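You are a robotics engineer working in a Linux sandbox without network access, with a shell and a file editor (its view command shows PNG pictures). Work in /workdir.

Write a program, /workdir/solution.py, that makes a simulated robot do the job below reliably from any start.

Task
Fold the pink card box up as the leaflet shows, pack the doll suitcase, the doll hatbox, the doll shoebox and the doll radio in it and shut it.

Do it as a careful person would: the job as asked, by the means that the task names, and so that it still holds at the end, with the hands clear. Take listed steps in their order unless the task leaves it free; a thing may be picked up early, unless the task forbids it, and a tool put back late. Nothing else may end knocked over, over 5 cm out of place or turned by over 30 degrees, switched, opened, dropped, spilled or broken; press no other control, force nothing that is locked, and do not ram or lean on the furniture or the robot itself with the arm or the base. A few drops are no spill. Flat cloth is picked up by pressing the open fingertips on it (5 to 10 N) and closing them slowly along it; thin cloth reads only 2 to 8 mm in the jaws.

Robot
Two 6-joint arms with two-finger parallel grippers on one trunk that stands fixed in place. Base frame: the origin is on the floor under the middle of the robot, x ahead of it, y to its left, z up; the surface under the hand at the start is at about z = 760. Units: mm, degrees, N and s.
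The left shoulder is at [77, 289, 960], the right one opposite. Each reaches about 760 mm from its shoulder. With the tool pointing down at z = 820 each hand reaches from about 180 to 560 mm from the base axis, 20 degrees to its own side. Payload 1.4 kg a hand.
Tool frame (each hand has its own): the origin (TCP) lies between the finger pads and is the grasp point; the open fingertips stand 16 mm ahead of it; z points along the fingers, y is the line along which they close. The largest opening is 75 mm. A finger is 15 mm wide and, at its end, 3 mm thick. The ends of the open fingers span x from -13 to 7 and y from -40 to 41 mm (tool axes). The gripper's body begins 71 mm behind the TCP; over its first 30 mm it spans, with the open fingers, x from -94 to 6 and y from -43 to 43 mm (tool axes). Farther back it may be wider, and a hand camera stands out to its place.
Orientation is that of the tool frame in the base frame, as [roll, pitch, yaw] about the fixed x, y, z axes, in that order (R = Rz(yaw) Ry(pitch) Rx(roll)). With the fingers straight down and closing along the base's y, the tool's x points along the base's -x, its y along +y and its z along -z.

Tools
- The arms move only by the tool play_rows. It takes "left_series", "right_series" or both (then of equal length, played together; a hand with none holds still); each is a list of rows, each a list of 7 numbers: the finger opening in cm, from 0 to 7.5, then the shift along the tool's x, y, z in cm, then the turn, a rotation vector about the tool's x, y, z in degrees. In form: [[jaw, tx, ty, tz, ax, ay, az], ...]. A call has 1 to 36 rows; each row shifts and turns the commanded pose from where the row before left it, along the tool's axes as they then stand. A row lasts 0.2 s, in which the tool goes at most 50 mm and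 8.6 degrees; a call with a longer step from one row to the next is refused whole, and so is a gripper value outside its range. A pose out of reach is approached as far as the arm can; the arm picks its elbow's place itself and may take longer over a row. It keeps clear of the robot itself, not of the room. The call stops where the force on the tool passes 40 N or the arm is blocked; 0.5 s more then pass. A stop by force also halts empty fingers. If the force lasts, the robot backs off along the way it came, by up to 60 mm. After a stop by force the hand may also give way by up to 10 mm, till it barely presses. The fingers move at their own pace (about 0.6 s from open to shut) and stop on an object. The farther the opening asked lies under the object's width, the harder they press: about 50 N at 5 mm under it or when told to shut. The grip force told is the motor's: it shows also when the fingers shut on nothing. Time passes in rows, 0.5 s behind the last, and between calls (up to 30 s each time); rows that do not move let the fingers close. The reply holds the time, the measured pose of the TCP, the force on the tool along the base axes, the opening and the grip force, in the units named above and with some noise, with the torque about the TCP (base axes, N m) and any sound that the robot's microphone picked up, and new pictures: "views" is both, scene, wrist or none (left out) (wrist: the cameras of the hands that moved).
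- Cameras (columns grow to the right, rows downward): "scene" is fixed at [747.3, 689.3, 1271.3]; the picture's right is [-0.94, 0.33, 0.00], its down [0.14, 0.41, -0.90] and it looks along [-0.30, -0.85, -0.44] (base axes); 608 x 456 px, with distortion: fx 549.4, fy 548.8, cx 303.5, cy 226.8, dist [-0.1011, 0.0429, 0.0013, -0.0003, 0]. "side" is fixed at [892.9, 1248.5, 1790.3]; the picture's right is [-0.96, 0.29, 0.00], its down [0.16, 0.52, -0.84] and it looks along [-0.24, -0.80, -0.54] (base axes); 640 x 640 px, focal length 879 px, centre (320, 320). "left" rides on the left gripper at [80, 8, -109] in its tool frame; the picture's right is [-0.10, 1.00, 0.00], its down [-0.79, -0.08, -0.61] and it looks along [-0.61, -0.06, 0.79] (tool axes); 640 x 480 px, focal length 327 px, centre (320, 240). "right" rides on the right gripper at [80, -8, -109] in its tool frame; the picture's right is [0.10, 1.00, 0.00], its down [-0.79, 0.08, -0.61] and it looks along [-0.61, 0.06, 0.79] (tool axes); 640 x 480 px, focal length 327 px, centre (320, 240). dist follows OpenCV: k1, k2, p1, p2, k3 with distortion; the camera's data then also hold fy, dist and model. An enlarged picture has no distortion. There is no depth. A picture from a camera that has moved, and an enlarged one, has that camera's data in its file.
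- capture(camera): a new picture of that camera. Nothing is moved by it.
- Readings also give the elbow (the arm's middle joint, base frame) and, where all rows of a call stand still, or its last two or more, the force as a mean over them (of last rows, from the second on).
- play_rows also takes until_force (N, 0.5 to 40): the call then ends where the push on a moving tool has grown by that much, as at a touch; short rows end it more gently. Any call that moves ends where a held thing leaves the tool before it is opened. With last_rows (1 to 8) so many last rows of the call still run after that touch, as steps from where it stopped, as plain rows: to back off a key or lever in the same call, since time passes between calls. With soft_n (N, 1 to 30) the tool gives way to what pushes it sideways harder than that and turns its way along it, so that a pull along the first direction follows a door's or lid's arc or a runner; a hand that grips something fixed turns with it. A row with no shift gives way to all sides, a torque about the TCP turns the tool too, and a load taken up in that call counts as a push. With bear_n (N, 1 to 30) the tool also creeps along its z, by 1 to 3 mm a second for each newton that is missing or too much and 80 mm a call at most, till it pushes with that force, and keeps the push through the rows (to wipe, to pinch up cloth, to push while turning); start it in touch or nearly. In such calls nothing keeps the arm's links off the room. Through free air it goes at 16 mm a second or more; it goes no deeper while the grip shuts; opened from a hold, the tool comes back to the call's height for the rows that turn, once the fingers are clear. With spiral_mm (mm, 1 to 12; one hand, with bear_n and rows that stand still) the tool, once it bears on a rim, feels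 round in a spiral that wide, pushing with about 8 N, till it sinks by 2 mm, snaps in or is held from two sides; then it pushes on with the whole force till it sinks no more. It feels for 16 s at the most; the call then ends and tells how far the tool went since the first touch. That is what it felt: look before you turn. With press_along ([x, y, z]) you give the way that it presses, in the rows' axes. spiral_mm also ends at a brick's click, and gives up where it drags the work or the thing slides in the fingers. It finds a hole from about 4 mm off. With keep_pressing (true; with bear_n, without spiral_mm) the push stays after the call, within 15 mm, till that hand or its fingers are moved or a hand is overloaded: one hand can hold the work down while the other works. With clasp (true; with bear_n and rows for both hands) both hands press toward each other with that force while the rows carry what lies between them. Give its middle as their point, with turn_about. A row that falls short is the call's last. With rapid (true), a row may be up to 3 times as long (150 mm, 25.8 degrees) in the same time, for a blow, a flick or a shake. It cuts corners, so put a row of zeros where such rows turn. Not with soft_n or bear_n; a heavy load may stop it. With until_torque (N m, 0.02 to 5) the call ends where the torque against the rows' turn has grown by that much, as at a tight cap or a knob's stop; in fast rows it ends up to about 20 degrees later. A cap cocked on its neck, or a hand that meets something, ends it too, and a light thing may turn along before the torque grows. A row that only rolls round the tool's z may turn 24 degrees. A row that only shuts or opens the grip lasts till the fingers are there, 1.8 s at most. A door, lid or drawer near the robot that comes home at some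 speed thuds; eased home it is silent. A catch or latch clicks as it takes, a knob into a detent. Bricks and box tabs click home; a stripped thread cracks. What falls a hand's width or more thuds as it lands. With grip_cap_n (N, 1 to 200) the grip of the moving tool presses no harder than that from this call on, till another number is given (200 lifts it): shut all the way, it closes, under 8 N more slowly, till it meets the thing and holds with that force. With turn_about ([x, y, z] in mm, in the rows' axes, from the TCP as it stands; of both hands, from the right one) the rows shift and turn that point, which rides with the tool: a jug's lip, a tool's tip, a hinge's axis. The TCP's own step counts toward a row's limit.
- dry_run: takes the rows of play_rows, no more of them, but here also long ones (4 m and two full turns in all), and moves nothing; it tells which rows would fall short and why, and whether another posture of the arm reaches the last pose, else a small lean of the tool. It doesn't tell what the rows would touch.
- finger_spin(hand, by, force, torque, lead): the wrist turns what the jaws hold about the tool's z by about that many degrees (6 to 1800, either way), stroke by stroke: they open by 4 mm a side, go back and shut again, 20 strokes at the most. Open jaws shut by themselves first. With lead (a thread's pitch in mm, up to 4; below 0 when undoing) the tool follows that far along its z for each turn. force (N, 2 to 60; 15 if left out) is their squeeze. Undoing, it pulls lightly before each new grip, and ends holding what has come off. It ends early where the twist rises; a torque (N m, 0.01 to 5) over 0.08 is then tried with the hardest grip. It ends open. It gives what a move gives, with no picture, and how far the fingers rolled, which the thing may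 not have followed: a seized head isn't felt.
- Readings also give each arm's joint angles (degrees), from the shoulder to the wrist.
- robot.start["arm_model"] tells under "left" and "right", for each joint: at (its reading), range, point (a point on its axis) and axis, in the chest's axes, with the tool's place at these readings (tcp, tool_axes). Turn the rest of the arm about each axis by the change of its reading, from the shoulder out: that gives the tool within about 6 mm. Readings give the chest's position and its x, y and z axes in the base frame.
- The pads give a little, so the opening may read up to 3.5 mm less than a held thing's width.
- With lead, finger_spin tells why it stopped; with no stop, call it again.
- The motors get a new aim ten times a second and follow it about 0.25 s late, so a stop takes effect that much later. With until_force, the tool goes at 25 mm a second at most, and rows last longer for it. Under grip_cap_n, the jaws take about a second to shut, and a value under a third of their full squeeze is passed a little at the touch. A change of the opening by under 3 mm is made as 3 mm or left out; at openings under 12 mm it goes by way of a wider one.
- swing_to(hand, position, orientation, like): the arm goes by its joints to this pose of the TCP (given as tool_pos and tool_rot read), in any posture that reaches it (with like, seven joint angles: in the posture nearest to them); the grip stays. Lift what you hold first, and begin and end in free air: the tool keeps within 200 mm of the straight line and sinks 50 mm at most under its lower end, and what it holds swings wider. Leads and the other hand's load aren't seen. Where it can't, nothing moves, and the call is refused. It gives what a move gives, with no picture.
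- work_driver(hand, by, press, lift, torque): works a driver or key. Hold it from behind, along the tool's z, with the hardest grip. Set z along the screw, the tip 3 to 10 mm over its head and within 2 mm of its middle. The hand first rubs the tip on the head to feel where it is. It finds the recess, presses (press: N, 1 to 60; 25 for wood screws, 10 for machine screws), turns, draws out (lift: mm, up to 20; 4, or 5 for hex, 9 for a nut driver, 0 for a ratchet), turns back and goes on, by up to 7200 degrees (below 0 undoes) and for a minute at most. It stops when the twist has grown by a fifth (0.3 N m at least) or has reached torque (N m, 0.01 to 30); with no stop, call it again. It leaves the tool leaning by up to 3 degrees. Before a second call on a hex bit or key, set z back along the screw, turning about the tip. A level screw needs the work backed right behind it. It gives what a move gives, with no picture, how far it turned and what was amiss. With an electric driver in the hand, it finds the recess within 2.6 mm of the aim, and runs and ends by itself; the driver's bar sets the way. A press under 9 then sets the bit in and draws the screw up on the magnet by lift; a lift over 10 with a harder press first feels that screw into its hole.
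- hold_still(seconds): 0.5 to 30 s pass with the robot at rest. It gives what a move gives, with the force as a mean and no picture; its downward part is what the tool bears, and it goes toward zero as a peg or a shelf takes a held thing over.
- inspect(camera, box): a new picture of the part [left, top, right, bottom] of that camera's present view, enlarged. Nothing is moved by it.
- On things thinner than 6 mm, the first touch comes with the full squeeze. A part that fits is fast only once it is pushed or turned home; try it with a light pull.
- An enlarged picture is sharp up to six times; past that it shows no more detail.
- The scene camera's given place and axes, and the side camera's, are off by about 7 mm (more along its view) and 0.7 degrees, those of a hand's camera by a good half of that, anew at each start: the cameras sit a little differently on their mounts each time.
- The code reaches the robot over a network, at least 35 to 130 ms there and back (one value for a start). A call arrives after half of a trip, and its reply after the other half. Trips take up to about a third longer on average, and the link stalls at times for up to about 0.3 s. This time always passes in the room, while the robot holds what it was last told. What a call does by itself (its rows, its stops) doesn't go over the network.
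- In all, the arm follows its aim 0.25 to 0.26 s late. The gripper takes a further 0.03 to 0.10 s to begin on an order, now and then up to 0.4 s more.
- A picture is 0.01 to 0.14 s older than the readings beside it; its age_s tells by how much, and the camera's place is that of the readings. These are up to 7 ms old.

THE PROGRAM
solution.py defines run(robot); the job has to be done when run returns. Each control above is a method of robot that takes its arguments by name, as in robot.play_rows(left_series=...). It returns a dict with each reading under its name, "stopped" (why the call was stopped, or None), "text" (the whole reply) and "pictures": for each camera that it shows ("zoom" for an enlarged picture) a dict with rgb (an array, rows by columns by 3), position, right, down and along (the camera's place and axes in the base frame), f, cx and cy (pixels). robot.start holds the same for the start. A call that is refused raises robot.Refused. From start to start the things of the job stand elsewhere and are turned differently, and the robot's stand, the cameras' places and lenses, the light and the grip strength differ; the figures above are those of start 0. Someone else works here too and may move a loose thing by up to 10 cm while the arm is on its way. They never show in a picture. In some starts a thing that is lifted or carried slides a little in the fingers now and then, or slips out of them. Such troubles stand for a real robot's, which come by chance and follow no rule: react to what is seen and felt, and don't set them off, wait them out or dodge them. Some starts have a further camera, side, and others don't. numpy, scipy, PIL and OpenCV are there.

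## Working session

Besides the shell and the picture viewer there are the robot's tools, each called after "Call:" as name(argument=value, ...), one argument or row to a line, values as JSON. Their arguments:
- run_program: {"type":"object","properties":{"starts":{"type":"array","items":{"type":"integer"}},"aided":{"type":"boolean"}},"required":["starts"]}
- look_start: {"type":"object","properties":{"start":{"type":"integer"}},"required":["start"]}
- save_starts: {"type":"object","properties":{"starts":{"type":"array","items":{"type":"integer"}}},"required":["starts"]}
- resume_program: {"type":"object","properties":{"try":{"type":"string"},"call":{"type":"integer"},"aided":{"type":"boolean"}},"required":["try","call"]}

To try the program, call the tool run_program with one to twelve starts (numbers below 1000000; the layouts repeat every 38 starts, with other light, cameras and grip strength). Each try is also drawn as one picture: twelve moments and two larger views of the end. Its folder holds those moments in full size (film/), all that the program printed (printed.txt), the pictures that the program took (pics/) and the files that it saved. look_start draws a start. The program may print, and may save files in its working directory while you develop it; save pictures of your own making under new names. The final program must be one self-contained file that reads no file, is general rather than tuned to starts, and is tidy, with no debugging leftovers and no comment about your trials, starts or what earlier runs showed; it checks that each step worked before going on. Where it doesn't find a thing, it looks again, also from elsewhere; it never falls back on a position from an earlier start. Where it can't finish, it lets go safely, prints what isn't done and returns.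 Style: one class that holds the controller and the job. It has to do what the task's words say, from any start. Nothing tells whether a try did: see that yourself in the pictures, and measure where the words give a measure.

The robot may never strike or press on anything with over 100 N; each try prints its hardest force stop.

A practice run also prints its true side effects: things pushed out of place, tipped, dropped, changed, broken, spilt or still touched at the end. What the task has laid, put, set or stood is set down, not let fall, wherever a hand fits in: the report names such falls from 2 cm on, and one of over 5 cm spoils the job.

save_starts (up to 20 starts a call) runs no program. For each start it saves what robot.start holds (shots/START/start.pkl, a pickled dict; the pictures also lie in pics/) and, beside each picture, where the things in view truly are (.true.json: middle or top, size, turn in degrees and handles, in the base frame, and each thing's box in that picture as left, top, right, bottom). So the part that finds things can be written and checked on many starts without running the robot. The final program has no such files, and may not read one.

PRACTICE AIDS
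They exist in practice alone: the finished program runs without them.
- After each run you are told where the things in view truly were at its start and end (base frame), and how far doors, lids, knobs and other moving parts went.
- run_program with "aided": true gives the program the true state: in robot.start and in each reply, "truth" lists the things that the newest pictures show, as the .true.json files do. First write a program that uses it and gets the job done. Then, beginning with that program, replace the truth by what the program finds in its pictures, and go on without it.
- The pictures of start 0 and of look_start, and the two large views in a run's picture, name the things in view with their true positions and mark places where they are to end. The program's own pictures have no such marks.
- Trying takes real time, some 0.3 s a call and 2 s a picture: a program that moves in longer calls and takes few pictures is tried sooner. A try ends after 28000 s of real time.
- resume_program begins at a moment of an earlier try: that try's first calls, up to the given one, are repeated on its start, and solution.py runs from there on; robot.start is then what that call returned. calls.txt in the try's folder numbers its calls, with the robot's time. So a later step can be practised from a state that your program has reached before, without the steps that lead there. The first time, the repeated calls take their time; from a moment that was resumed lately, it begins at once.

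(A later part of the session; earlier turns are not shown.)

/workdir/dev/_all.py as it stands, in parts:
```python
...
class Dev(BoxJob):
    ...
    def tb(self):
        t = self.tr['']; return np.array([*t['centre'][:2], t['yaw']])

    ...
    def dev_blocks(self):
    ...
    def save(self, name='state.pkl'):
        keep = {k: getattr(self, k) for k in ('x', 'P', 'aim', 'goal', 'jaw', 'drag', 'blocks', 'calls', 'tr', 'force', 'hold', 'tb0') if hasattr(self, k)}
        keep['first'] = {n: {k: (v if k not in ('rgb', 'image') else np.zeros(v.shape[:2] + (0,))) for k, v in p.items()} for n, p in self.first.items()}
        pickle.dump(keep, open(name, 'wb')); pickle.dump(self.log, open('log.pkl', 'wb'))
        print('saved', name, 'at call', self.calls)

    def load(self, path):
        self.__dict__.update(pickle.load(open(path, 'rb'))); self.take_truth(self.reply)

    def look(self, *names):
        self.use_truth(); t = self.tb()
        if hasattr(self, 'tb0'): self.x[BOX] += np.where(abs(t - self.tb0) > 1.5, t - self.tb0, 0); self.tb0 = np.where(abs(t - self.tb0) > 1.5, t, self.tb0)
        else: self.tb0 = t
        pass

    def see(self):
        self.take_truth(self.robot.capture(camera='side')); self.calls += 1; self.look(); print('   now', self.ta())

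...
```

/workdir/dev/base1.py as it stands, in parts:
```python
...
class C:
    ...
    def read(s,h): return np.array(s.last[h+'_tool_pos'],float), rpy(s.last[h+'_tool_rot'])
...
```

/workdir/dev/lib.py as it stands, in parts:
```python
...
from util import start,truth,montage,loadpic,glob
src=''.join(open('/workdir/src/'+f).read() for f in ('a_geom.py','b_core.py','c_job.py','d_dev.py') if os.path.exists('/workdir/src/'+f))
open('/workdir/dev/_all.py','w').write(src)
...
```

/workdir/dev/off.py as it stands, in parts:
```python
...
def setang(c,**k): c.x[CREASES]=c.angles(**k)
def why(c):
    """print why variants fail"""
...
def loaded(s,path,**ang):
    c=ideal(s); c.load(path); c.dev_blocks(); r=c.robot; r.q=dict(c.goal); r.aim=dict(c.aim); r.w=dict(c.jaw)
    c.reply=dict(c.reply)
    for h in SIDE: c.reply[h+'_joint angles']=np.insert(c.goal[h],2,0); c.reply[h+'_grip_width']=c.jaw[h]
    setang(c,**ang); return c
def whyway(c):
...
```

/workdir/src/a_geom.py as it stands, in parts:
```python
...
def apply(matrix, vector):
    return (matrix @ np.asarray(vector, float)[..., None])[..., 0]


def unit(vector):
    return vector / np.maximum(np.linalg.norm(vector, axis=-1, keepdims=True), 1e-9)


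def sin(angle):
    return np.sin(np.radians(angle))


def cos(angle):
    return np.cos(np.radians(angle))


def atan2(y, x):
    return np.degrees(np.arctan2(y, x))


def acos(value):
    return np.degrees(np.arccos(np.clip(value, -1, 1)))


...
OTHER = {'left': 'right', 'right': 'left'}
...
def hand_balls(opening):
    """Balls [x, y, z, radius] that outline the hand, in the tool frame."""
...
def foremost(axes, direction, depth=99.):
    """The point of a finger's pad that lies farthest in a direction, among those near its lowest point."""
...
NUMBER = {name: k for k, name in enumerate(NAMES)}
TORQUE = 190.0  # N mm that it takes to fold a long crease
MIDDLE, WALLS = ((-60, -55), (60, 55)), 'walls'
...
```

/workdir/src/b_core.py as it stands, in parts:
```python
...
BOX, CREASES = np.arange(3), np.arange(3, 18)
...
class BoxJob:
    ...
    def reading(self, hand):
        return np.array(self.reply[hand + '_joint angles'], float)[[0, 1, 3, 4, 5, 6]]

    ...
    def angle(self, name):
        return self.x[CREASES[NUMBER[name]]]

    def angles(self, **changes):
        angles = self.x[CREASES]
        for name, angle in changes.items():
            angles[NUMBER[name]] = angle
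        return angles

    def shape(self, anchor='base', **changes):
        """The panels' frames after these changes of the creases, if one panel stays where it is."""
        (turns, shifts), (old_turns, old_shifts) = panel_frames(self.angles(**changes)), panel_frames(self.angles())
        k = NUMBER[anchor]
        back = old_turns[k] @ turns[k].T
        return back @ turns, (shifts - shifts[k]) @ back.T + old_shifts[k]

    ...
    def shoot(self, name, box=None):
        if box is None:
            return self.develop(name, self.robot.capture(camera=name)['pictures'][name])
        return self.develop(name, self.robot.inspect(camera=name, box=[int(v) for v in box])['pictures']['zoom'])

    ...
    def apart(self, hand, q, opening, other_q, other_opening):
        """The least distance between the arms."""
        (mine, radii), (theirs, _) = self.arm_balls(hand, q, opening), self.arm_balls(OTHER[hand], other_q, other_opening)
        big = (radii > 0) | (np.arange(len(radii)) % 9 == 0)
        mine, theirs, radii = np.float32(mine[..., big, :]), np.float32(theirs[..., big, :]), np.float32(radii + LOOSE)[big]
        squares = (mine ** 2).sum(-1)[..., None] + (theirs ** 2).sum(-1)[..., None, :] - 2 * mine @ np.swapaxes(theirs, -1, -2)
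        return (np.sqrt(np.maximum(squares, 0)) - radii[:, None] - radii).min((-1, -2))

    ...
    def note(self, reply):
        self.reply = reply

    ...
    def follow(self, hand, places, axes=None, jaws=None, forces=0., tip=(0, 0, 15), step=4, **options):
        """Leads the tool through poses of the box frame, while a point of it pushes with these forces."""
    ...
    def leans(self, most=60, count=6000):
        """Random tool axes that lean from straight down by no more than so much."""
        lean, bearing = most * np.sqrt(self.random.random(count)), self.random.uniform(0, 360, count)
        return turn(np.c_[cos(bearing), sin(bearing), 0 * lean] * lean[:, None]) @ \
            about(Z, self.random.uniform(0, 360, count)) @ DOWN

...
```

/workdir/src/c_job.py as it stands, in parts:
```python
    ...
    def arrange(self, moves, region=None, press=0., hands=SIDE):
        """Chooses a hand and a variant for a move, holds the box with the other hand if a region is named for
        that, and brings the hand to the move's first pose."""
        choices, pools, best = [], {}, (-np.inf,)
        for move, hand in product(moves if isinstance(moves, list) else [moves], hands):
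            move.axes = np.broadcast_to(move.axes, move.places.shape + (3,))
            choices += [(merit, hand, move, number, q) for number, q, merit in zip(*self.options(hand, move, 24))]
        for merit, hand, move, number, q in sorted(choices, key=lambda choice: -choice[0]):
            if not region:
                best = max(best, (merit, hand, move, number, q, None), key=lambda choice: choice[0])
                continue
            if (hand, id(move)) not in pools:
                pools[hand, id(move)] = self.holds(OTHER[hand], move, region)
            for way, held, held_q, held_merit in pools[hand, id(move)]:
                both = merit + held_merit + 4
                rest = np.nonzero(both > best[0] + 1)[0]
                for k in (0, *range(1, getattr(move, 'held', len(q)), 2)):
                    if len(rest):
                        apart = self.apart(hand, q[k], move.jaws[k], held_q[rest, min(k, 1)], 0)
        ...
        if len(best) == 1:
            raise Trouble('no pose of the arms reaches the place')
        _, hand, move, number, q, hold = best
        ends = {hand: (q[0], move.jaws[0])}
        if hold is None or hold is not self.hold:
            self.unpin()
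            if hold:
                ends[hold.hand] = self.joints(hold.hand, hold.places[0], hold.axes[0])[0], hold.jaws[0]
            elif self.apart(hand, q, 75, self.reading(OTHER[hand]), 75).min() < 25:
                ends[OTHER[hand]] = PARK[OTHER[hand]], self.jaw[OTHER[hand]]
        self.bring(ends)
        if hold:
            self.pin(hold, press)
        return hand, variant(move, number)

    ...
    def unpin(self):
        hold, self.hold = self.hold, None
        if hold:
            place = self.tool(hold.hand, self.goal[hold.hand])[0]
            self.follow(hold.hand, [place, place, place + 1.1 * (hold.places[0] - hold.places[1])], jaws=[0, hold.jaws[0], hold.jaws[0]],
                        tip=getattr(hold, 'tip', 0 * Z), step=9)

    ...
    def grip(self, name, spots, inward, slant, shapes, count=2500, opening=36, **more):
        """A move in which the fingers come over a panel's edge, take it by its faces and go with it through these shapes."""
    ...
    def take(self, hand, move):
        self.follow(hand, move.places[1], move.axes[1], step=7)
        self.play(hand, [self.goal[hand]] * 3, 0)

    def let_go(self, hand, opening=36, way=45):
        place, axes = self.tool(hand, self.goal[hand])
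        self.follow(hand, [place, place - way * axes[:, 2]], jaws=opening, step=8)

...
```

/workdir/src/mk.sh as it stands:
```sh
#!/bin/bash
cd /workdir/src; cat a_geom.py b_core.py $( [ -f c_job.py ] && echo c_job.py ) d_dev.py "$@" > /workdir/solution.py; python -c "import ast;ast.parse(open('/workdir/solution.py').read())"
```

```bash
cd /workdir/src; cat d_dev.py; for f in e1.py e10.py e12.py e13.py; do echo "#### $f"; cat $f; done; cat ../dev/off.py
```

```text
import pickle, time, os
np.set_printoptions(precision=1, suppress=True, linewidth=220)
TRUE = {'front': 'front wall', 'top': 'wall top', 'inner': 'inner wall', 'back': 'back wall', 'lid': 'lid', 'flap': 'lid flap',
        'sideR': 'right side', 'sideL': 'left side', 'earR': 'right front ear', 'earL': 'left front ear',
        'rearR': 'right back ear', 'rearL': 'left back ear', 'wingR': 'right lid wing', 'wingL': 'left lid wing'}


T0 = time.time()


class Dev(BoxJob):
    def moved(self):
        t = self.tb(); old = getattr(self, 'tb1', t * 0); self.tb1 = t
        return f'box {t}' if abs(t - old).max() > 1.5 else ''

    def __init__(self, robot):
        self.log, self.tr, self.calls = [], {}, 0
        super().__init__(robot)
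        self.take_truth(robot.start)

    def shoot(self, name, box=None):
        self.calls += 1
        return super().shoot(name, box)

    def take_truth(self, reply):
        self.fresh = {t['name'].replace('pink card box', '').strip(): t for t in reply.get('truth', [])}
        self.tr.update(self.fresh)

    def note(self, reply):
        self.reply = reply
        self.calls += 1
        self.take_truth(reply)
        self.log.append(dict(r={k: v for k, v in reply.items() if k != 'pictures'}, aim=dict(self.aim), goal=dict(self.goal), x=self.x.copy(), call=self.calls))
        ex = [l for l in reply['text'].split('\n') if l and not l.startswith(('t:', 'left_', 'right_', 'chest')) and 'joints allow' not in l]
        if ex: print('   !!', self.calls, ex)

    def ta(self, *names):
        return ' '.join(f"{n}={self.tr[TRUE[n]]['now']:.0f}{'' if TRUE[n] in self.fresh else '?'}" for n in (names or TRUE) if TRUE[n] in self.tr and (names or self.changed(n)))

    def changed(self, n):
        d = self.__dict__.setdefault('shown', {}); a = self.tr[TRUE[n]]['now']
        if abs(a - d.get(n, 0)) < .9: return False
        d[n] = a; return True

    def tb(self):
        t = self.tr['']; return np.array([*t['centre'][:2], t['yaw']])

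    def use_truth(self, box=False):
        for n, m in TRUE.items():
            if m in self.tr: self.x[CREASES[NUMBER[n]]] = self.tr[m]['now']
        if box: self.x[BOX] = self.tb()

    def dev_blocks(self):
        axes, origin = self.box_frame(np.array([397, -119, -125.3]))
        u, v = np.array([.983, -.184, 0]), np.array([.102, .544, .833]); w = np.cross(v, u)
        leaflet = axes @ np.c_[u, v, -w], origin + axes @ (np.array([13, 295, 0]) + 155 * v + 40 * w), np.array([220, 160, 40.])
        def block(lo, hi):
            lo, hi = np.array(lo, float), np.array(hi, float); return axes, origin + axes @ (lo + hi) / 2, (hi - lo) / 2
        self.blocks = {'swing': block((235, 85, 0), (400, 195, 210)), 'leaflet': leaflet,
                       'tray': block((-500, -300, 0), (-175, 300, 25)),
                       'beam': (np.eye(3), np.array([30, 0, 805.]), np.array([151, 435, 60.])),
                       'post': (np.eye(3), np.array([20, 0, 1200.]), np.array([40, 30, 400.]))}

    def status(self, hand, tag='', tip=(0, 0, 15), names=()):
        p, R = self.tool(hand); g, G = self.tool(hand, self.goal[hand])
        F = self.box_frame()[0].T @ np.array(self.reply[hand + '_contact_force'])
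        print(f'{self.calls:3d} {tag} tip', p + R @ tip, 'err', p + R @ tip - g - G @ tip, 'F', F, 'w', self.opening(hand), self.ta(*names), self.moved(), f"t={self.reply['t']:.0f}/{time.time() - T0:.0f}")

    def zoom(self, name, point, size):
        pic = self.develop(name, self.robot.start['pictures'][name]) if not hasattr(self, 'first') else self.first[name]
        axes, eye = self.camera(pic, self.x); c = (np.array(point, float) - eye) @ axes; u = project(pic, c); r = size / 2 * pic['f'] / c[2]
        H, W = pic['rgb'].shape[:2]; u = np.clip(u, [r, .75 * r], [W - r, H - .75 * r])
        return self.shoot(name, [u[0] - r, u[1] - .75 * r, u[0] + r, u[1] + .75 * r])

    def tipzoom(self, hand, tip, r=60):
        axes, place = self.mount(hand, self.x); u = project(self.first[hand], (np.array(tip, float) - place) @ axes)
        return self.shoot(hand, [u[0] - r, u[1] - .75 * r, u[0] + r, u[1] + .75 * r])

    def begin(self):
        self.x[BOX] = self.tb(); self.forget(BOX, [.4, .4, .3]); self.dev_blocks()
        self.first = {n: self.develop(n, p) for n, p in self.reply['pictures'].items()}
        for n in ('scene', 'side'):
            if n in self.first: self.study(self.first[n], 5)

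    def study(self, picture, tries=1):
        t = time.time(); m = super().study(picture, tries)
        if m is not None: print('   study', picture['name'], len(m['sought']), (abs(m['misses']) < .7).sum(), 'play', self.x[PLAY] / PLAY_SPREAD, f'{time.time() - t:.2f}s')
        else: print('   study failed')
        return m

    def save(self, name='state.pkl'):
        keep = {k: getattr(self, k) for k in ('x', 'P', 'aim', 'goal', 'jaw', 'drag', 'blocks', 'calls', 'tr', 'force', 'hold', 'tb0') if hasattr(self, k)}
        keep['first'] = {n: {k: (v if k not in ('rgb', 'image') else np.zeros(v.shape[:2] + (0,))) for k, v in p.items()} for n, p in self.first.items()}
        pickle.dump(keep, open(name, 'wb')); pickle.dump(self.log, open('log.pkl', 'wb'))
        print('saved', name, 'at call', self.calls)

    def load(self, path):
        self.__dict__.update(pickle.load(open(path, 'rb'))); self.take_truth(self.reply)

    def look(self, *names):
        self.use_truth(); t = self.tb()
        if hasattr(self, 'tb0'): self.x[BOX] += np.where(abs(t - self.tb0) > 1.5, t - self.tb0, 0); self.tb0 = np.where(abs(t - self.tb0) > 1.5, t, self.tb0)
        else: self.tb0 = t
        pass

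    def see(self):
        self.take_truth(self.robot.capture(camera='side')); self.calls += 1; self.look(); print('   now', self.ta())

    def follow(self, hand, places, axes=None, jaws=None, forces=0., tip=(0, 0, 15), step=4, **options):
        import inspect
        places = np.reshape(places, (-1, 3))
        if getattr(self, 'split', False) and len(places) > 1 and inspect.stack()[1].function in self.split:
            n = len(places)
            for i in range(n):
                r = BoxJob.follow(self, hand, places[i], None if axes is None else np.broadcast_to(axes, (n, 3, 3))[i], None if jaws is None else np.broadcast_to(jaws, n)[i], np.broadcast_to(forces, (n, 3))[i], tip, step, **options)
                self.status(hand, f'  key {i}', tip)
            return r
        r = super().follow(hand, places, axes, jaws, forces, tip, step, **options)
        who = inspect.stack()[1].function
        if who not in ('pin', 'unpin'): self.status(hand, hand[0] + ' ' + who, tip)
        if not r: self.save('fail.pkl'); raise Trouble('stopped')
        return r

    def arrange(self, move, *a, **k):
        t = time.time(); r = super().arrange(move, *a, **k); h, m = r
        print('   arranged', h, 'q', self.joints(h, m.places[1], m.axes[1])[0], f'lean {acos(-m.axes[1][2, 2]):.0f}', 'at', m.places[1], 'hold', self.hold and (self.hold.places[1], round(acos(-self.hold.axes[1][2, 2]))), f'{time.time() - t:.0f}s')
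        return r
#### e1.py


def run(robot):
    c = Dev(robot); c.begin()
    print(os.getcwd(), os.path.exists('/workdir/runs/009_start25/log.pkl'))
    for h in ('right', 'left'):
        c.park(OTHER[h]); c.calibrate(h, 6); print(h, c.x[ARM[h]], '\n', np.sqrt(np.diag(c.P))[ARM[h]])
    c.park('left'); c.save()
    for h in ('right',):
        R = c.leans(20); P = np.array([100, 0, 60.]); q, room = c.joints(h, P, R); k = room.argmax(); c.travel(h, q[k]); c.status(h)
        for i in range(8):
            c.play(h, c.line(h, P + c.random.normal(size=3) * 15)); c.status(h, 'move'); print('     ', c.goal[h] - c.reading(h))
            if i < 2: c.note(robot.hold_still(seconds=5)); c.status(h, 'wait')
            c.settle(h); c.status(h, 'settled')
    c.save('end.pkl')
#### e10.py


def run(robot):
    c = Dev(robot); c.load('/workdir/runs/044_start25/state.pkl'); c.dev_blocks(); c.look()
    h = 'left'; p, R = c.tool(h, c.goal[h]); tip = foremost(R, -Z)
    at = np.array([-26, -67, 52.]) - R @ tip
    c.follow(h, at + 10 * Z, jaws=4); c.follow(h, at)
    for f in (5, 10, 15, 20, 26):
        c.follow(h, at, forces=-f * Z, tip=tip); c.shoot(h)
    c.follow(h, [at, at + 30 * Z]); c.see(); c.save()
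#### e12.py


def turned(c, pivot, shift, yaw):
    axes, origin = c.box_frame(); out = []
    for u in np.linspace(0, 1, int(max(abs(yaw) / 12, np.linalg.norm(shift) / 30)) + 2)[1:]:
        p = origin + axes @ (np.r_[pivot, 0] + u * np.r_[shift, 0] - about(Z, u * yaw) @ np.r_[pivot, 0])
        out.append([p[0], p[1], c.x[2] + u * yaw])
    return np.array(out)


def run(robot):
    c = Dev(robot); c.load('/workdir/runs/045_start25/state.pkl'); c.dev_blocks(); c.look()
    c.slide(turned(c, (0, 95), (-10, -30), 175)); print('est', c.x[BOX], 'true', c.tb())
    c.tb0 = c.tb(); c.see(); c.save('turned.pkl')
    c.split = ('fold_over',)
    c.fold_lid_panel('wingL'); c.save()
#### e13.py


def run(robot):
    c = Dev(robot); c.load('/workdir/runs/048_start25/turned.pkl'); c.dev_blocks(); c.look()
    c.x[BOX] = c.tb() + [-.6, 2.5, 0]
    for name in ('wingL', 'wingR', 'flap'):
        c.fold_lid_panel(name); c.save(name + '.pkl')
    c.unpin(); c.see(); c.save()
"""offline dry run: ideal robot, no physics"""
from lib import *
import _all,sys
class Ideal:
    def __init__(s,st):
        s.start=st; s.q={h:np.array(st[h+'_joint angles'])[[0,1,3,4,5,6]] for h in SIDE}; s.aim={h:forward(h,s.q[h]) for h in SIDE}; s.w={h:75. for h in SIDE}; s.n=0
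    def play_rows(s,left_series=None,right_series=None,**k):
        r={'stopped':None,'text':''}; s.n+=1
        for h,rows in (('left',left_series),('right',right_series)):
            for row in rows or []:
                p,R=s.aim[h]; s.aim[h]=(p+R@np.array(row[1:4])*10,R@turn(row[4:])); s.w[h]=row[0]*10
            s.q[h]=s.c.goal[h]
            r[h+'_joint angles']=np.insert(s.q[h],2,0); r[h+'_grip_width']=s.w[h]; r[h+'_contact_force']=[0,0,0]
        return r
def ideal(s):
    d=start(s); d['truth']=list(truth(s).values()); r=Ideal(d); c=Dev(r); r.c=c
    c.x[BOX]=c.tb(); c.dev_blocks(); c.status=lambda *a,**k:None
    return c
def setang(c,**k): c.x[CREASES]=c.angles(**k)
def why(c):
    """print why variants fail"""
    def options(hand, move, count):
        r=BoxJob.options(c,hand,move,count)
        q,room=c.joints(hand,move.places,move.axes); ok=np.nonzero(room.min(1)>5)[0][:60]
        print('  opt',hand,len(r[0]),'reach',(room.min(1)>5).sum(),'/',len(room), 'best',r[2][:1])
        if len(r[0])<12 and len(ok):
            for k,(jaw,shape) in enumerate(zip(move.jaws,move.shapes)):
                g=c.gaps(hand,q[ok,k],jaw,shape,skip=('arm',*move.skip))
                bad={n:(round(float(v.max()),1),round(float((v>(-3 if n in move.touch else 1.5)).mean()),2)) for n,v in g.items() if (v>(-3 if n in move.touch else 1.5)).mean()<.5}
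                if bad: print('     key',k,bad)
        elif len(ok)==0: print('     room per key',room.max(0).round(0))
        return r
    c.options=options
def loaded(s,path,**ang):
    c=ideal(s); c.load(path); c.dev_blocks(); r=c.robot; r.q=dict(c.goal); r.aim=dict(c.aim); r.w=dict(c.jaw)
    c.reply=dict(c.reply)
    for h in SIDE: c.reply[h+'_joint angles']=np.insert(c.goal[h],2,0); c.reply[h+'_grip_width']=c.jaw[h]
    setang(c,**ang); return c
def whyway(c):
    def bring(ends,margin=10):
        try: return BoxJob.bring(c,ends,margin)
        except Trouble:
            for h,(q,j) in ends.items():
                for tag,qq,jj in (('start',c.reading(h),c.jaw[h]),('end',q,j)):
                    g=c.gaps(h,qq,max(j,c.jaw[h])); print('   way',h,tag,qq.round(),{k:round(float(v)) for k,v in g.items() if v<15})
            raise
    c.bring=bring
```

```bash
cd /workdir/src; python - <<'EOF'
s=open('c_job.py').read()
s=s.replace('''            if not region:
                best = max(best''','''            if not region:
                if region is None or self.apart(hand, q, max(move.jaws), self.reading(OTHER[hand]), 0).min() > 5:
                    best = max(best''').replace('''                    best = max(best, (merit, hand, move, number, q, None), key=lambda choice: choice[0])''','''                    best = max(best, (merit, hand, move, number, q, None), key=lambda choice: choice[0])''')
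s=s.replace("elif self.apart(hand, q, 75,","elif region is None and self.apart(hand, q, 75,")
s+='''
    def prods(self, direction, least, best, count=4000):
        """Tool axes in which the shut fingers' tip goes ahead in a level direction, with the tip, the lean of the
        fingers' leading face and a merit."""
        axes, balls = self.leans(58, count), hand_balls(0)
        tips = foremost(axes, unit(direction - .5 * Z))
        above = (balls[(balls[:, 3] == 0) & (balls[:, 2] < -10), :3] - tips[:, None]) @ np.swapaxes(axes, 1, 2)
        lean = atan2(-above @ direction, above[..., 2]).min(1)
        good = (lean > least) & (above[..., 2].min(1) > 0)
        return axes[good], tips[good], lean[good], -.08 * abs(lean[good] - best) - .06 * acos(-axes[good, 2, 2])

    def lid_move(self):
        """A move in which the shut fingertips lift the lid by its end, lead it over and come to press near its crease."""
        axes, tips, lean, merit = self.prods(-Y, 8, 25, 9000)
        start = self.angle('back') + .7 * self.angle('lid')
        back, lid, inward = np.array([(0, 0, 0), (0, 0, 0), (0, 0, 0), (6, 4, 0), (14, 8, 0), (24, 10, 0), (38, 10, 14), (55, 10, 20),
                                      (72, 10, 25), (88, 12, 28), (90, 27, 38), (90, 42, 55), (90, 57, 75), (90, 71, 88)], float).T
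        back = np.maximum(back, start)
        total = back + lid
        along, normal = np.c_[0 * back, cos(total), sin(total)], np.c_[0 * back, -sin(total), cos(total)]
        corner = 71.5 * Y + 1.5 * Z + 48 * np.c_[0 * back, cos(back), sin(back)] + 135.5 * along + \\
            np.where(inward > 0, -3.5, 4)[:, None] * normal
        corner[:2] += [10 * Y + 45 * Z, 10 * Y]
        slope = np.minimum(lean[:, None], 90 - total)
        shift = self.random.uniform(-45, 45, len(axes))
        places = corner - inward[:, None] * np.stack([0 * slope, sin(slope), cos(slope)], -1) + (np.outer(shift, X) - apply(axes, tips))[:, None]
        forces = -4 * along * (inward == 0)[:, None] + normal * (TORQUE / (135 - inward))[:, None] * np.minimum(total / 14, 1)[:, None]
        return SimpleNamespace(places=places, axes=axes[:, None], tip=tips, jaws=0 * back, merit=merit - .04 * abs(shift), held=11,
                               shapes=[self.shape(back=a, lid=b) for a, b in zip(back, lid)], touch=('table', 'lid', 'flap'),
                               skip=(), forces=forces)

    def flap_move(self):
        """A move in which the shut fingertips push the flap back until it drops behind the front wall."""
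        axes, tips, _, merit = self.prods(Y, -6, 15)
        shift = self.random.uniform(-50, 50, len(axes))
        places = np.array([(0, -84, 100), (0, -80, 61), (0, -66, 61)]) + (np.outer(shift, X) - apply(axes, tips))[:, None]
        return SimpleNamespace(places=places, axes=axes[:, None], tip=tips, jaws=[0] * 3, merit=merit - .04 * abs(shift),
                               shapes=[self.shape(back=90, lid=71)] * 3, touch=('flap',), skip=())
'''
open('c_job.py','w').write(s)
EOF
grep -n "if not region" -A5 c_job.py
cat > e14.py <<'EOF'


def close(c):
    hand, move = c.arrange(c.lid_move(), WALLS, -15 * Z)
    c.follow(hand, move.places[1], move.axes[1], tip=move.tip, step=8)
    for k in range(2, 11):
        c.follow(hand, move.places[k], forces=move.forces[k], tip=move.tip, step=5)
        if k in (5, 6, 8, 10): c.see()
    c.save('up.pkl')
    c.unpin(); c.see()
    for k in range(11, 14):
        c.follow(hand, move.places[k], forces=move.forces[k], tip=move.tip, step=5); c.see()
    c.follow(hand, move.places[-1], forces=-9 * Z, tip=move.tip); c.see()
    c.save('down.pkl')
    c.x[CREASES] = c.angles(back=90, lid=71)
    h2, m2 = c.arrange(c.flap_move(), False, hands=[OTHER[hand]])
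    c.follow(h2, m2.places[1], m2.axes[1], tip=m2.tip, step=7); c.shoot(h2)
    c.follow(h2, m2.places[2], tip=m2.tip)
    for f in (1, 2, 3):
        c.follow(h2, m2.places[2] + 5 * Y, forces=f * Y, tip=m2.tip); c.see()
    c.shoot(h2)
    c.follow(h2, m2.places[1], tip=m2.tip); c.see(); c.shoot(h2)
    c.save('in.pkl')
    top = m2.places[2] + 20 * Y
    c.follow(h2, [m2.places[0], top + 39 * Z], tip=m2.tip, step=8)
    for f in (0, 5, 10, 20):
        c.follow(h2, top - 9 * Z, forces=-f * Z, tip=m2.tip); c.see()
    c.follow(hand, move.places[-1] + 50 * Z, tip=move.tip); c.see()
    c.follow(h2, [top - 9 * Z, top + 50 * Z], tip=m2.tip); c.see()
    c.note(c.robot.hold_still(seconds=5)); c.see(); c.save()


def run(robot):
    c = Dev(robot); c.load('/workdir/runs/050_start25/state.pkl'); c.dev_blocks(); c.look()
    print(c.x[BOX], c.tb())
    close(c)
EOF
cat ../dev/lib.py; cat > ../dev/t41.py <<'EOF'
from off import *
c=loaded(25,'/workdir/runs/050_start25/state.pkl'); why(c); whyway(c)
print(c.x[BOX],c.angles())
hand, move = c.arrange(c.lid_move(), WALLS, -15 * Z)
print(move.places+apply(move.axes,move.tip)); print(move.forces)
c.follow(hand, move.places[1:11], move.axes[1]); c.unpin(); c.follow(hand, move.places[11:])
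setang(c,back=90,lid=71)
h2, m2 = c.arrange(c.flap_move(), False, hands=[OTHER[hand]])
EOF
cd ../dev; python t41.py
```

```text
54:            if not region:
55-                if region is None or self.apart(hand, q, max(move.jaws), self.reading(OTHER[hand]), 0).min() > 5:
56-                    best = max(best, (merit, hand, move, number, q, None), key=lambda choice: choice[0])
57-                continue
58-            if (hand, id(move)) not in pools:
59-                pools[hand, id(move)] = self.holds(OTHER[hand], move, region)
import sys,types,numpy as np,pickle,cv2,os
from util import start,truth,montage,loadpic,glob
src=''.join(open('/workdir/src/'+f).read() for f in ('a_geom.py','b_core.py','c_job.py','d_dev.py') if os.path.exists('/workdir/src/'+f))
open('/workdir/dev/_all.py','w').write(src)
from _all import *
def fake(s):
    d=start(s); d['truth']=list(truth(s).values())
    return Dev(types.SimpleNamespace(start=d))
[ 530.4 -215.5   49. ] [ 0.  89.4 89.  90.2 -0.   0.  94.2 90.1 89.6 92.7 94.9 91.6 89.6 93.8 93.3]
  opt left 24 reach 208 / 695 best [2.4]
  opt right 24 reach 267 / 695 best [3.1]
  opt left 0 reach 54 / 2500 best []
     key 0 {'lid': (26.5, 0.44), 'wingL': (-11.7, 0.0)}
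     key 1 {'table': (1.3, 0.0), 'back': (7.2, 0.48), 'lid': (-1.9, 0.0), 'rearL': (8.4, 0.44), 'wingL': (-2.8, 0.0)}
     key 2 {'table': (1.3, 0.0), 'lid': (-21.1, 0.0), 'flap': (-26.8, 0.0), 'rearL': (8.4, 0.44), 'wingL': (-39.1, 0.0)}
     key 3 {'table': (1.3, 0.0), 'lid': (-14.2, 0.0), 'rearL': (8.4, 0.44), 'wingL': (-19.1, 0.0)}
     key 4 {'table': (1.3, 0.0), 'lid': (-1.5, 0.0), 'rearL': (8.4, 0.44), 'wingL': (-30.9, 0.0)}
  opt left 0 reach 128 / 2500 best []
     key 0 {'wingR': (13.7, 0.08)}
     key 1 {'table': (17.3, 0.2), 'lid': (-1.5, 0.0), 'wingR': (-1.5, 0.0)}
     key 2 {'table': (17.3, 0.2), 'lid': (-13.3, 0.0), 'flap': (-22.7, 0.0), 'wingR': (-23.2, 0.0)}
     key 3 {'table': (17.3, 0.2), 'lid': (-15.0, 0.0), 'wingR': (-17.9, 0.0)}
     key 4 {'table': (17.3, 0.2), 'lid': (19.1, 0.13), 'wingR': (-18.3, 0.0)}
  opt left 0 reach 0 / 2500 best []
     room per key [-236. -230. -230. -230. -230.]
  opt right 0 reach 750 / 2500 best []
     key 1 {'lid': (-5.7, 0.0), 'flap': (20.0, 0.12), 'wingL': (-4.7, 0.0)}
     key 2 {'lid': (46.6, 0.2), 'wingL': (11.2, 0.03)}
  opt right 0 reach 473 / 2500 best []
     key 1 {'lid': (-3.5, 0.0), 'flap': (21.8, 0.22), 'wingR': (-0.6, 0.0)}
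     key 2 {'lid': (-13.6, 0.0), 'flap': (26.2, 0.28), 'wingR': (-17.9, 0.0)}
     key 3 {'lid': (29.3, 0.37), 'wingR': (-2.1, 0.0)}
     key 4 {'wingR': (29.9, 0.4)}
  opt right 18 reach 463 / 2500 best [2.3]
   arranged left q [ 56.2  31.  139.4 -34.5  85.3 -85.6] lean 44 at [  3.4 276.7  17.1] hold (array([-14.6, -71.8,  33. ]), 15) 1s
[[  6.4 265.   50.5]
 [  6.4 265.    5.5]
 [  6.4 255.    5.5]
 [  6.4 252.   34. ]
 [  6.4 242.2  67.6]
 [  6.4 225.4 100.1]
 [  6.4 196.9 116.6]
 [  6.4 151.4 143.9]
 [  6.4 105.2 156.1]
 [  6.4  58.  155.9]
 [  6.4  30.4 138. ]
 [  6.4  20.2 111.7]
 [  6.4  22.7  85.4]
 [  6.4  27.7  68.3]]
[[ 0.  -4.   0. ]
 [ 0.  -4.   0. ]
 [ 0.  -4.   0. ]
 [ 0.  -4.1  0.3]
 [ 0.  -4.2 -0.2]
 [ 0.  -4.1 -1.1]
 [ 0.  -1.2  1.1]
 [ 0.  -1.5  0.7]
 [ 0.  -1.7  0.2]
 [ 0.  -1.7 -0.3]
 [ 0.  -1.7 -0.9]
 [ 0.  -1.8 -1.6]
 [ 0.  -1.7 -2.7]
 [ 0.  -1.3 -3.8]]
  opt right 13 reach 31 / 652 best [2.1]
   arranged right q [-9.4 59.9 55.3 49.2 60.9 33.5] lean 32 at [-12.4 -86.8  74.1] hold None 0s
```

```bash
cd /workdir/src; ./mk.sh e14.py
```

```text
(no output)
```

Call:
resume_program(
  try="050_start25",
  call=225,
  aided=true,
)

```text
start 25: the program ran to its end; ended at 744 s after 61 calls; force stops 0; side effects: none; picture: runs/051_start25/film.png
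truly, at the start (base frame, mm): pink card box middle [397.0, -119.0, 761.0], turned -125.0 degrees; doll suitcase middle [655.0, 205.0, 773.0], turned 163.0 degrees; pink card box inside top [399.0, -120.0, 763.0], turned -125.0 degrees; doll hatbox middle [569.0, 235.0, 773.0], turned 159.0 degrees; doll shoebox middle [624.0, 125.0, 773.0], turned 152.0 degrees; doll radio middle [539.0, 158.0, 772.0], turned 165.0 degrees; pink card box inner wall middle [275.0, -32.0, 761.0], turned to 0.0 degrees (shut 90.0, open 0.0); pink card box wall top middle [297.0, -48.0, 761.0], turned to -0.0 degrees (shut 90.0, open 0.0); pink card box front wall middle [319.0, -64.0, 761.0], turned to -0.0 degrees (shut 90.0, open 0.0); pink card box right front ear middle [248.0, -161.0, 761.0], turned to -0.0 degrees (shut 90.0, open 0.0); pink card box right side middle [328.0, -217.0, 761.0], turned to 0.0 degrees (shut 90.0, open 0.0); pink card box left front ear middle [387.0, 36.0, 761.0], turned to -0.0 degrees (shut 90.0, open 0.0); pink card box left side middle [467.0, -20.0, 761.0], turned to 0.0 degrees (shut 90.0, open 0.0); pink card box back wall middle [476.0, -174.0, 761.0], turned to -0.0 degrees (shut 90.0, open 0.0); pink card box right back ear middle [406.0, -272.0, 761.0], turned to 0.0 degrees (shut 90.0, open 0.0); small white tray middle [597.0, 180.0, 765.0], turned 159.0 degrees
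truly, at the end (base frame, mm): pink card box middle [533.0, -219.0, 762.0], turned 49.0 degrees; doll suitcase middle [655.0, 205.0, 773.0], turned 163.0 degrees; pink card box inside top [531.0, -218.0, 763.0], turned 49.0 degrees; doll hatbox middle [569.0, 235.0, 773.0], turned 159.0 degrees; doll shoebox middle [624.0, 125.0, 773.0], turned 152.0 degrees; doll radio middle [539.0, 158.0, 772.0], turned 165.0 degrees; pink card box wall top middle [584.0, -264.0, 809.0], turned to 92.2 degrees (shut 90.0, open 0.0); pink card box inner wall middle [581.0, -262.0, 786.0], turned to 86.9 degrees (shut 90.0, open 0.0); pink card box front wall middle [587.0, -267.0, 786.0], turned to 89.4 degrees (shut 90.0, open 0.0); pink card box left front ear middle [540.0, -314.0, 785.0], turned to 89.6 degrees (shut 90.0, open 0.0); pink card box right back ear middle [528.0, -123.0, 785.0], turned to 92.6 degrees (shut 90.0, open 0.0); pink card box left back ear middle [437.0, -227.0, 785.0], turned to 93.7 degrees (shut 90.0, open 0.0); pink card box left side middle [469.0, -291.0, 786.0], turned to 91.6 degrees (shut 90.0, open 0.0); pink card box back wall middle [461.0, -156.0, 762.0], turned to 0.2 degrees (shut 90.0, open 0.0); pink card box right side middle [596.0, -147.0, 786.0], turned to 90.1 degrees (shut 90.0, open 0.0); card box leaflet middle [694.0, -382.0, 893.0], turned -135.0 degrees
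truly, parts that move: pink card box inner wall turns from 90 (shut) to 0 (open) degrees: 0 at the start, 0 to 91.4 on the way, 86.9 at the end; pink card box wall top turns from 90 (shut) to 0 (open) degrees: -0 at the start, -0 to 92.2 on the way, 92.2 at the end; pink card box front wall turns from 90 (shut) to 0 (open) degrees: -0 at the start, -0 to 89.5 on the way, 89.4 at the end; pink card box right front ear turns from 90 (shut) to 0 (open) degrees: -0 at the start, -0 to -0 on the way, -0 at the end; pink card box right side turns from 90 (shut) to 0 (open) degrees: 0 at the start, 0 to 90.1 on the way, 90.1 at the end; pink card box left front ear turns from 90 (shut) to 0 (open) degrees: -0 at the start, -0 to 89.6 on the way, 89.6 at the end; pink card box left side turns from 90 (shut) to 0 (open) degrees: 0 at the start, 0 to 91.6 on the way, 91.6 at the end; pink card box back wall turns from 90 (shut) to 0 (open) degrees: -0 at the start, -0.2 to 0.2 on the way, 0.2 at the end
3  12.4] F [-0.8 -0.3 -1.5] w 0.0   t=682/306
   now 
239 l close tip [  6.4 183.8 131.4] err [ -0.  -13.1  14.8] F [0.4 3.2 0.6] w 0.0   t=684/312
   now 
241 l close tip [  6.7 140.2 158.7] err [  0.3 -11.2  14.8] F [ 0.7  2.5 -0.5] w 0.0   t=687/320
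242 l close tip [  6.9  94.1 167.6] err [  0.5 -11.1  11.5] F [0.9 2.8 0.2] w 0.0   t=690/327
   now 
244 l close tip [  8.   49.5 163.8] err [ 1.6 -8.5  7.8] F [ 0.3  4.7 -0.7] w 0.0   t=693/335
245 l close tip [  8.5  26.  139.6] err [ 2.1 -4.4  1.6] F [0.2 7.1 0. ] w 0.0   t=695/341
   now 
saved up.pkl at call 246
   now 
249 l close tip [  8.6  17.7 105.7] err [ 2.2 -2.6 -6. ] F [ 1.2  7.  -0.5] w 0.0   t=700/350
   now 
251 l close tip [ 8.8 27.  69.2] err [  2.4   4.4 -16.1] F [ 0.5 -0.5  0.9] w 0.0   t=702/353
   now 
253 l close tip [10.  41.7 41.4] err [  3.6  13.9 -26.9] F [ 0.1 -0.3  0.6] w 0.0   t=704/355
   now 
255 l close tip [12.7 68.9  2.7] err [  6.3  41.2 -65.6] F [ 0.6 -1.7  2.1] w 0.0   t=705/357
   now 
saved down.pkl at call 256
   arranged right q [-9.4 60.5 54.1 49.8 60.9 33.6] lean 32 at [-12.4 -86.8  74.1] hold None 12s
259 r close tip [ -8.2 -80.3  64.1] err [-3.9 -0.3  3.1] F [-0.3  0.4  0.7] w 0.0   t=713/373
261 r close tip [ -7.  -64.   58.6] err [-2.6  2.  -2.4] F [ 1.5 -2.9 -1.6] w 0.0   t=715/375
262 r close tip [ -8.4 -54.   55.7] err [-4.1  7.  -5.3] F [ 2.  -3.4 -0.5] w 0.0   t=716/377
   now 
264 r close tip [-10.9 -47.2  56.3] err [-6.6 13.8 -4.7] F [-1.7  2.7 -0.1] w 0.0   t=717/379
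   now 
266 r close tip [ -9.9 -43.6  57.4] err [-5.6 17.4 -3.6] F [ 0.5 -3.   0.1] w 0.0   t=718/380
   now 
269 r close tip [ -6.4 -77.6  65.1] err [-2.   2.4  4.1] F [-1.4  4.9  0.6] w 0.0   t=720/384
   now 
saved in.pkl at call 271
272 r close tip [ -6.1 -44.1  97.5] err [-1.7  1.9 -2.5] F [ 2.  -3.5 -0.1] w 0.0   t=722/389
273 r close tip [ -7.9 -44.9  54. ] err [-3.5  1.1  2. ] F [-0.7  1.7  0.8] w 0.0   t=726/393
   now 
275 r close tip [-14.6 -44.5  41.8] err [-10.3   1.5 -10.2] F [-1.2  2.3  3.3] w 0.0   t=727/396
   now 
277 r close tip [-14.8 -44.2  40.4] err [-10.5   1.8 -11.6] F [-0.6  2.   8.9] w 0.0   t=728/398
   now 
279 r close tip [-16.8 -43.1  37.4] err [-12.5   2.9 -14.6] F [-1.9  2.6 17. ] w 0.0 top=92 inner=87  t=729/400
   now 
281 l close tip [  7.5  27.3 113.8] err [ 1.1 -0.4 -4.5] F [-0.3 -4.2 -0.7] w 0.0   t=733/406
   now 
283 r close tip [ -8.6 -45.7 106.8] err [-4.3  0.3 -4.2] F [-0.5  1.2 -0.9] w 0.0   t=738/411
   now 
   now 
saved state.pkl at call 286
```

```bash
cd /workdir; head -30 runs/051_start25/printed.txt; ls runs/051_start25/pics | head -40
```

```text
[ 530.4 -215.5   49. ] [ 531. -218.   49.]
230 r take tip [-11.9 -72.4  21.4] err [-1.1 -0.7  2.9] F [-1.5  1.6  0.8] w 36.0 front=89 top=89 inner=90 flap=94 sideR=90 sideL=92 earR=90? earL=90? rearR=93? rearL=94 wingR=95 wingL=93 box [ 531. -218.   49.] t=670/273
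   arranged left q [ 56.2  31.  139.4 -34.5  85.3 -85.6] lean 44 at [  3.4 276.7  17.1] hold (array([-14.6, -71.8,  33. ]), 15) 29s
233 l close tip [  7.3 265.    3.3] err [ 0.9 -0.  -2.2] F [0.8 0.  0.7] w 0.0 inner=91  t=675/285
234 l close tip [  4.6 242.4  16.3] err [ -1.8 -12.6  10.8] F [0.7 2.4 2. ] w 0.0 flap=120  t=676/288
235 l close tip [  4.2 225.   58.2] err [ -2.2 -27.   24.2] F [ 0.4  0.8 -0.9] w 0.0 flap=94  t=678/294
236 l close tip [  5.2 219.5  88.1] err [ -1.2 -22.7  20.5] F [-0.2  0.5 -0.3] w 0.0   t=680/299
237 l close tip [  6.5 210.2 112.5] err [  0.1 -15.3  12.4] F [-0.8 -0.3 -1.5] w 0.0   t=682/306
   now 
239 l close tip [  6.4 183.8 131.4] err [ -0.  -13.1  14.8] F [0.4 3.2 0.6] w 0.0   t=684/312
   now 
241 l close tip [  6.7 140.2 158.7] err [  0.3 -11.2  14.8] F [ 0.7  2.5 -0.5] w 0.0   t=687/320
242 l close tip [  6.9  94.1 167.6] err [  0.5 -11.1  11.5] F [0.9 2.8 0.2] w 0.0   t=690/327
   now 
244 l close tip [  8.   49.5 163.8] err [ 1.6 -8.5  7.8] F [ 0.3  4.7 -0.7] w 0.0   t=693/335
245 l close tip [  8.5  26.  139.6] err [ 2.1 -4.4  1.6] F [0.2 7.1 0. ] w 0.0   t=695/341
   now 
saved up.pkl at call 246
   now 
249 l close tip [  8.6  17.7 105.7] err [ 2.2 -2.6 -6. ] F [ 1.2  7.  -0.5] w 0.0   t=700/350
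   now 
251 l close tip [ 8.8 27.  69.2] err [  2.4   4.4 -16.1] F [ 0.5 -0.5  0.9] w 0.0   t=702/353
   now 
253 l close tip [10.  41.7 41.4] err [  3.6  13.9 -26.9] F [ 0.1 -0.3  0.6] w 0.0   t=704/355
   now 
255 l close tip [12.7 68.9  2.7] err [  6.3  41.2 -65.6] F [ 0.6 -1.7  2.1] w 0.0   t=705/357
   now 
saved down.pkl at call 256
   arranged right q [-9.4 60.5 54.1 49.8 60.9 33.6] lean 32 at [-12.4 -86.8  74.1] hold None 12s
259 r close tip [ -8.2 -80.3  64.1] err [-3.9 -0.3  3.1] F [-0.3  0.4  0.7] w 0.0   t=713/373
280_side.json
280_side.png
294_side.json
294_side.png
296_side.json
296_side.png
299_side.json
299_side.png
302_side.json
302_side.png
304_side.json
304_side.png
307_side.json
307_side.png
309_side.json
309_side.png
311_side.json
311_side.png
313_side.json
313_side.png
317_right.json
317_right.png
320_side.json
320_side.png
322_side.json
322_side.png
324_side.json
324_side.png
325_right.json
325_right.png
327_side.json
327_side.png
328_right.json
328_right.png
331_side.json
331_side.png
333_side.json
333_side.png
335_side.json
335_side.png
```

```bash
cd /workdir/src; python - <<'EOF'
s=open('c_job.py').read()
a=s.index('    def lid_move(self):'); b=s.index('    def flap_move(self):')
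s=s[:a]+'''    def break_back(self, region, top=60):
        """Lifts the lid by a wing and lets it come back, so that it stays ajar."""
        shapes = [self.shape(back=a, lid=6) for a in np.linspace(self.angle('back'), top, 6)[1:]]
        moves = [self.grip(name, [(s * 117, 180), (s * 117, 212)], -s * X, (-60, 60), shapes) for name, s in (('wingL', -1), ('wingR', 1))]
        hand, move = self.arrange(moves, region, -16 * Z)
        self.take(hand, move)
        self.follow(hand, move.places[2:], move.axes[2:], forces=1.3 * np.array([s[0][NUMBER['lid']][:, 2] for s in shapes]), step=7)
        self.follow(hand, move.places[-2:2:-1], move.axes[-2:2:-1], step=8)
        self.let_go(hand)

    def lid_move(self):
        """A move in which the shut fingertips go under the lid's end, lead it over and come to press near its crease."""
        axes, tips, lean, merit = self.prods(-Y, 5, 25, 9000)
        backs = np.linspace(self.angle('back'), 88, 6)
        back, lid, inward = np.array([(backs[0], self.angle('lid'), 22)] * 3 + [(a, max(self.angle('lid'), 10), 24) for a in backs[1:]] +
                                     [(90, 27, 38), (90, 42, 55), (90, 57, 75), (90, 71, 88)], float).T
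        total = back + lid
        along, normal = np.c_[0 * back, cos(total), sin(total)], np.c_[0 * back, -sin(total), cos(total)]
        corner = 71.5 * Y + 1.5 * Z + 48 * np.c_[0 * back, cos(back), sin(back)] + 135.5 * along - 3.5 * normal
        corner[:2] += [24 * Y + 15 * Z, 20 * Y]
        slope = np.minimum(lean[:, None], 90 - total)
        shift = self.random.uniform(-45, 45, len(axes))
        places = corner - inward[:, None] * np.stack([0 * slope, sin(slope), cos(slope)], -1) + (np.outer(shift, X) - apply(axes, tips))[:, None]
        return SimpleNamespace(places=places, axes=axes[:, None], tip=tips, jaws=0 * back, merit=merit - .04 * abs(shift), held=9,
                               shapes=[self.shape(back=a, lid=b) for a, b in zip(back, lid)], touch=('lid', 'flap'), skip=(),
                               forces=normal * (TORQUE / (135 - inward))[:, None])

'''+s[b:]
open('c_job.py','w').write(s)
s=open('e14.py').read()
s=s.replace("range(2, 11)","range(2, 9)").replace("(5, 6, 8, 10)","(4, 7, 8)").replace("range(11, 14)","range(9, 12)")
s=s.replace("    close(c)\n","    c.break_back(MIDDLE); c.see(); c.save('ajar.pkl')\n    close(c)\n")
open('e14.py','w').write(s)
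EOF
cat > ../dev/t41.py <<'EOF'
from off import *
c=loaded(25,'/workdir/runs/050_start25/state.pkl'); why(c); whyway(c)
c.break_back(MIDDLE); setang(c,back=21,lid=1)
hand, move = c.arrange(c.lid_move(), WALLS, -15 * Z)
print(np.c_[move.places+apply(move.axes,move.tip),move.forces])
c.follow(hand, move.places[1:9], move.axes[1]); c.unpin(); c.follow(hand, move.places[9:])
setang(c,back=90,lid=71)
h2, m2 = c.arrange(c.flap_move(), False, hands=[OTHER[hand]])
EOF
cd ../dev; python t41.py | grep -v "     key"
```

```text
  opt left 0 reach 0 / 2500 best []
     room per key [ 79.  75.  78.  55. -11. -41. -81.]
  opt right 0 reach 199 / 2500 best []
  opt left 0 reach 0 / 2500 best []
     room per key [ 76.  76.  79.  61.  13. -57. -59.]
  opt right 0 reach 3 / 2500 best []Traceback (most recent call last):
  File "/workdir/dev/t41.py", line 3, in <module>
    c.break_back(MIDDLE); setang(c,back=21,lid=1)
    ~~~~~~~~~~~~^^^^^^^^
  File "/workdir/dev/_all.py", line 1141, in break_back
    hand, move = self.arrange(moves, region, -16 * Z)
                 ~~~~~~~~~~~~^^^^^^^^^^^^^^^^^^^^^^^^
  File "/workdir/dev/_all.py", line 1297, in arrange
    t = time.time(); r = super().arrange(move, *a, **k); h, m = r
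                         ~~~~~~~~~~~~~~~^^^^^^^^^^^^^^^
  File "/workdir/dev/_all.py", line 851, in arrange
    raise Trouble('no pose of the arms reaches the place')
_all.Trouble: no pose of the arms reaches the place
```

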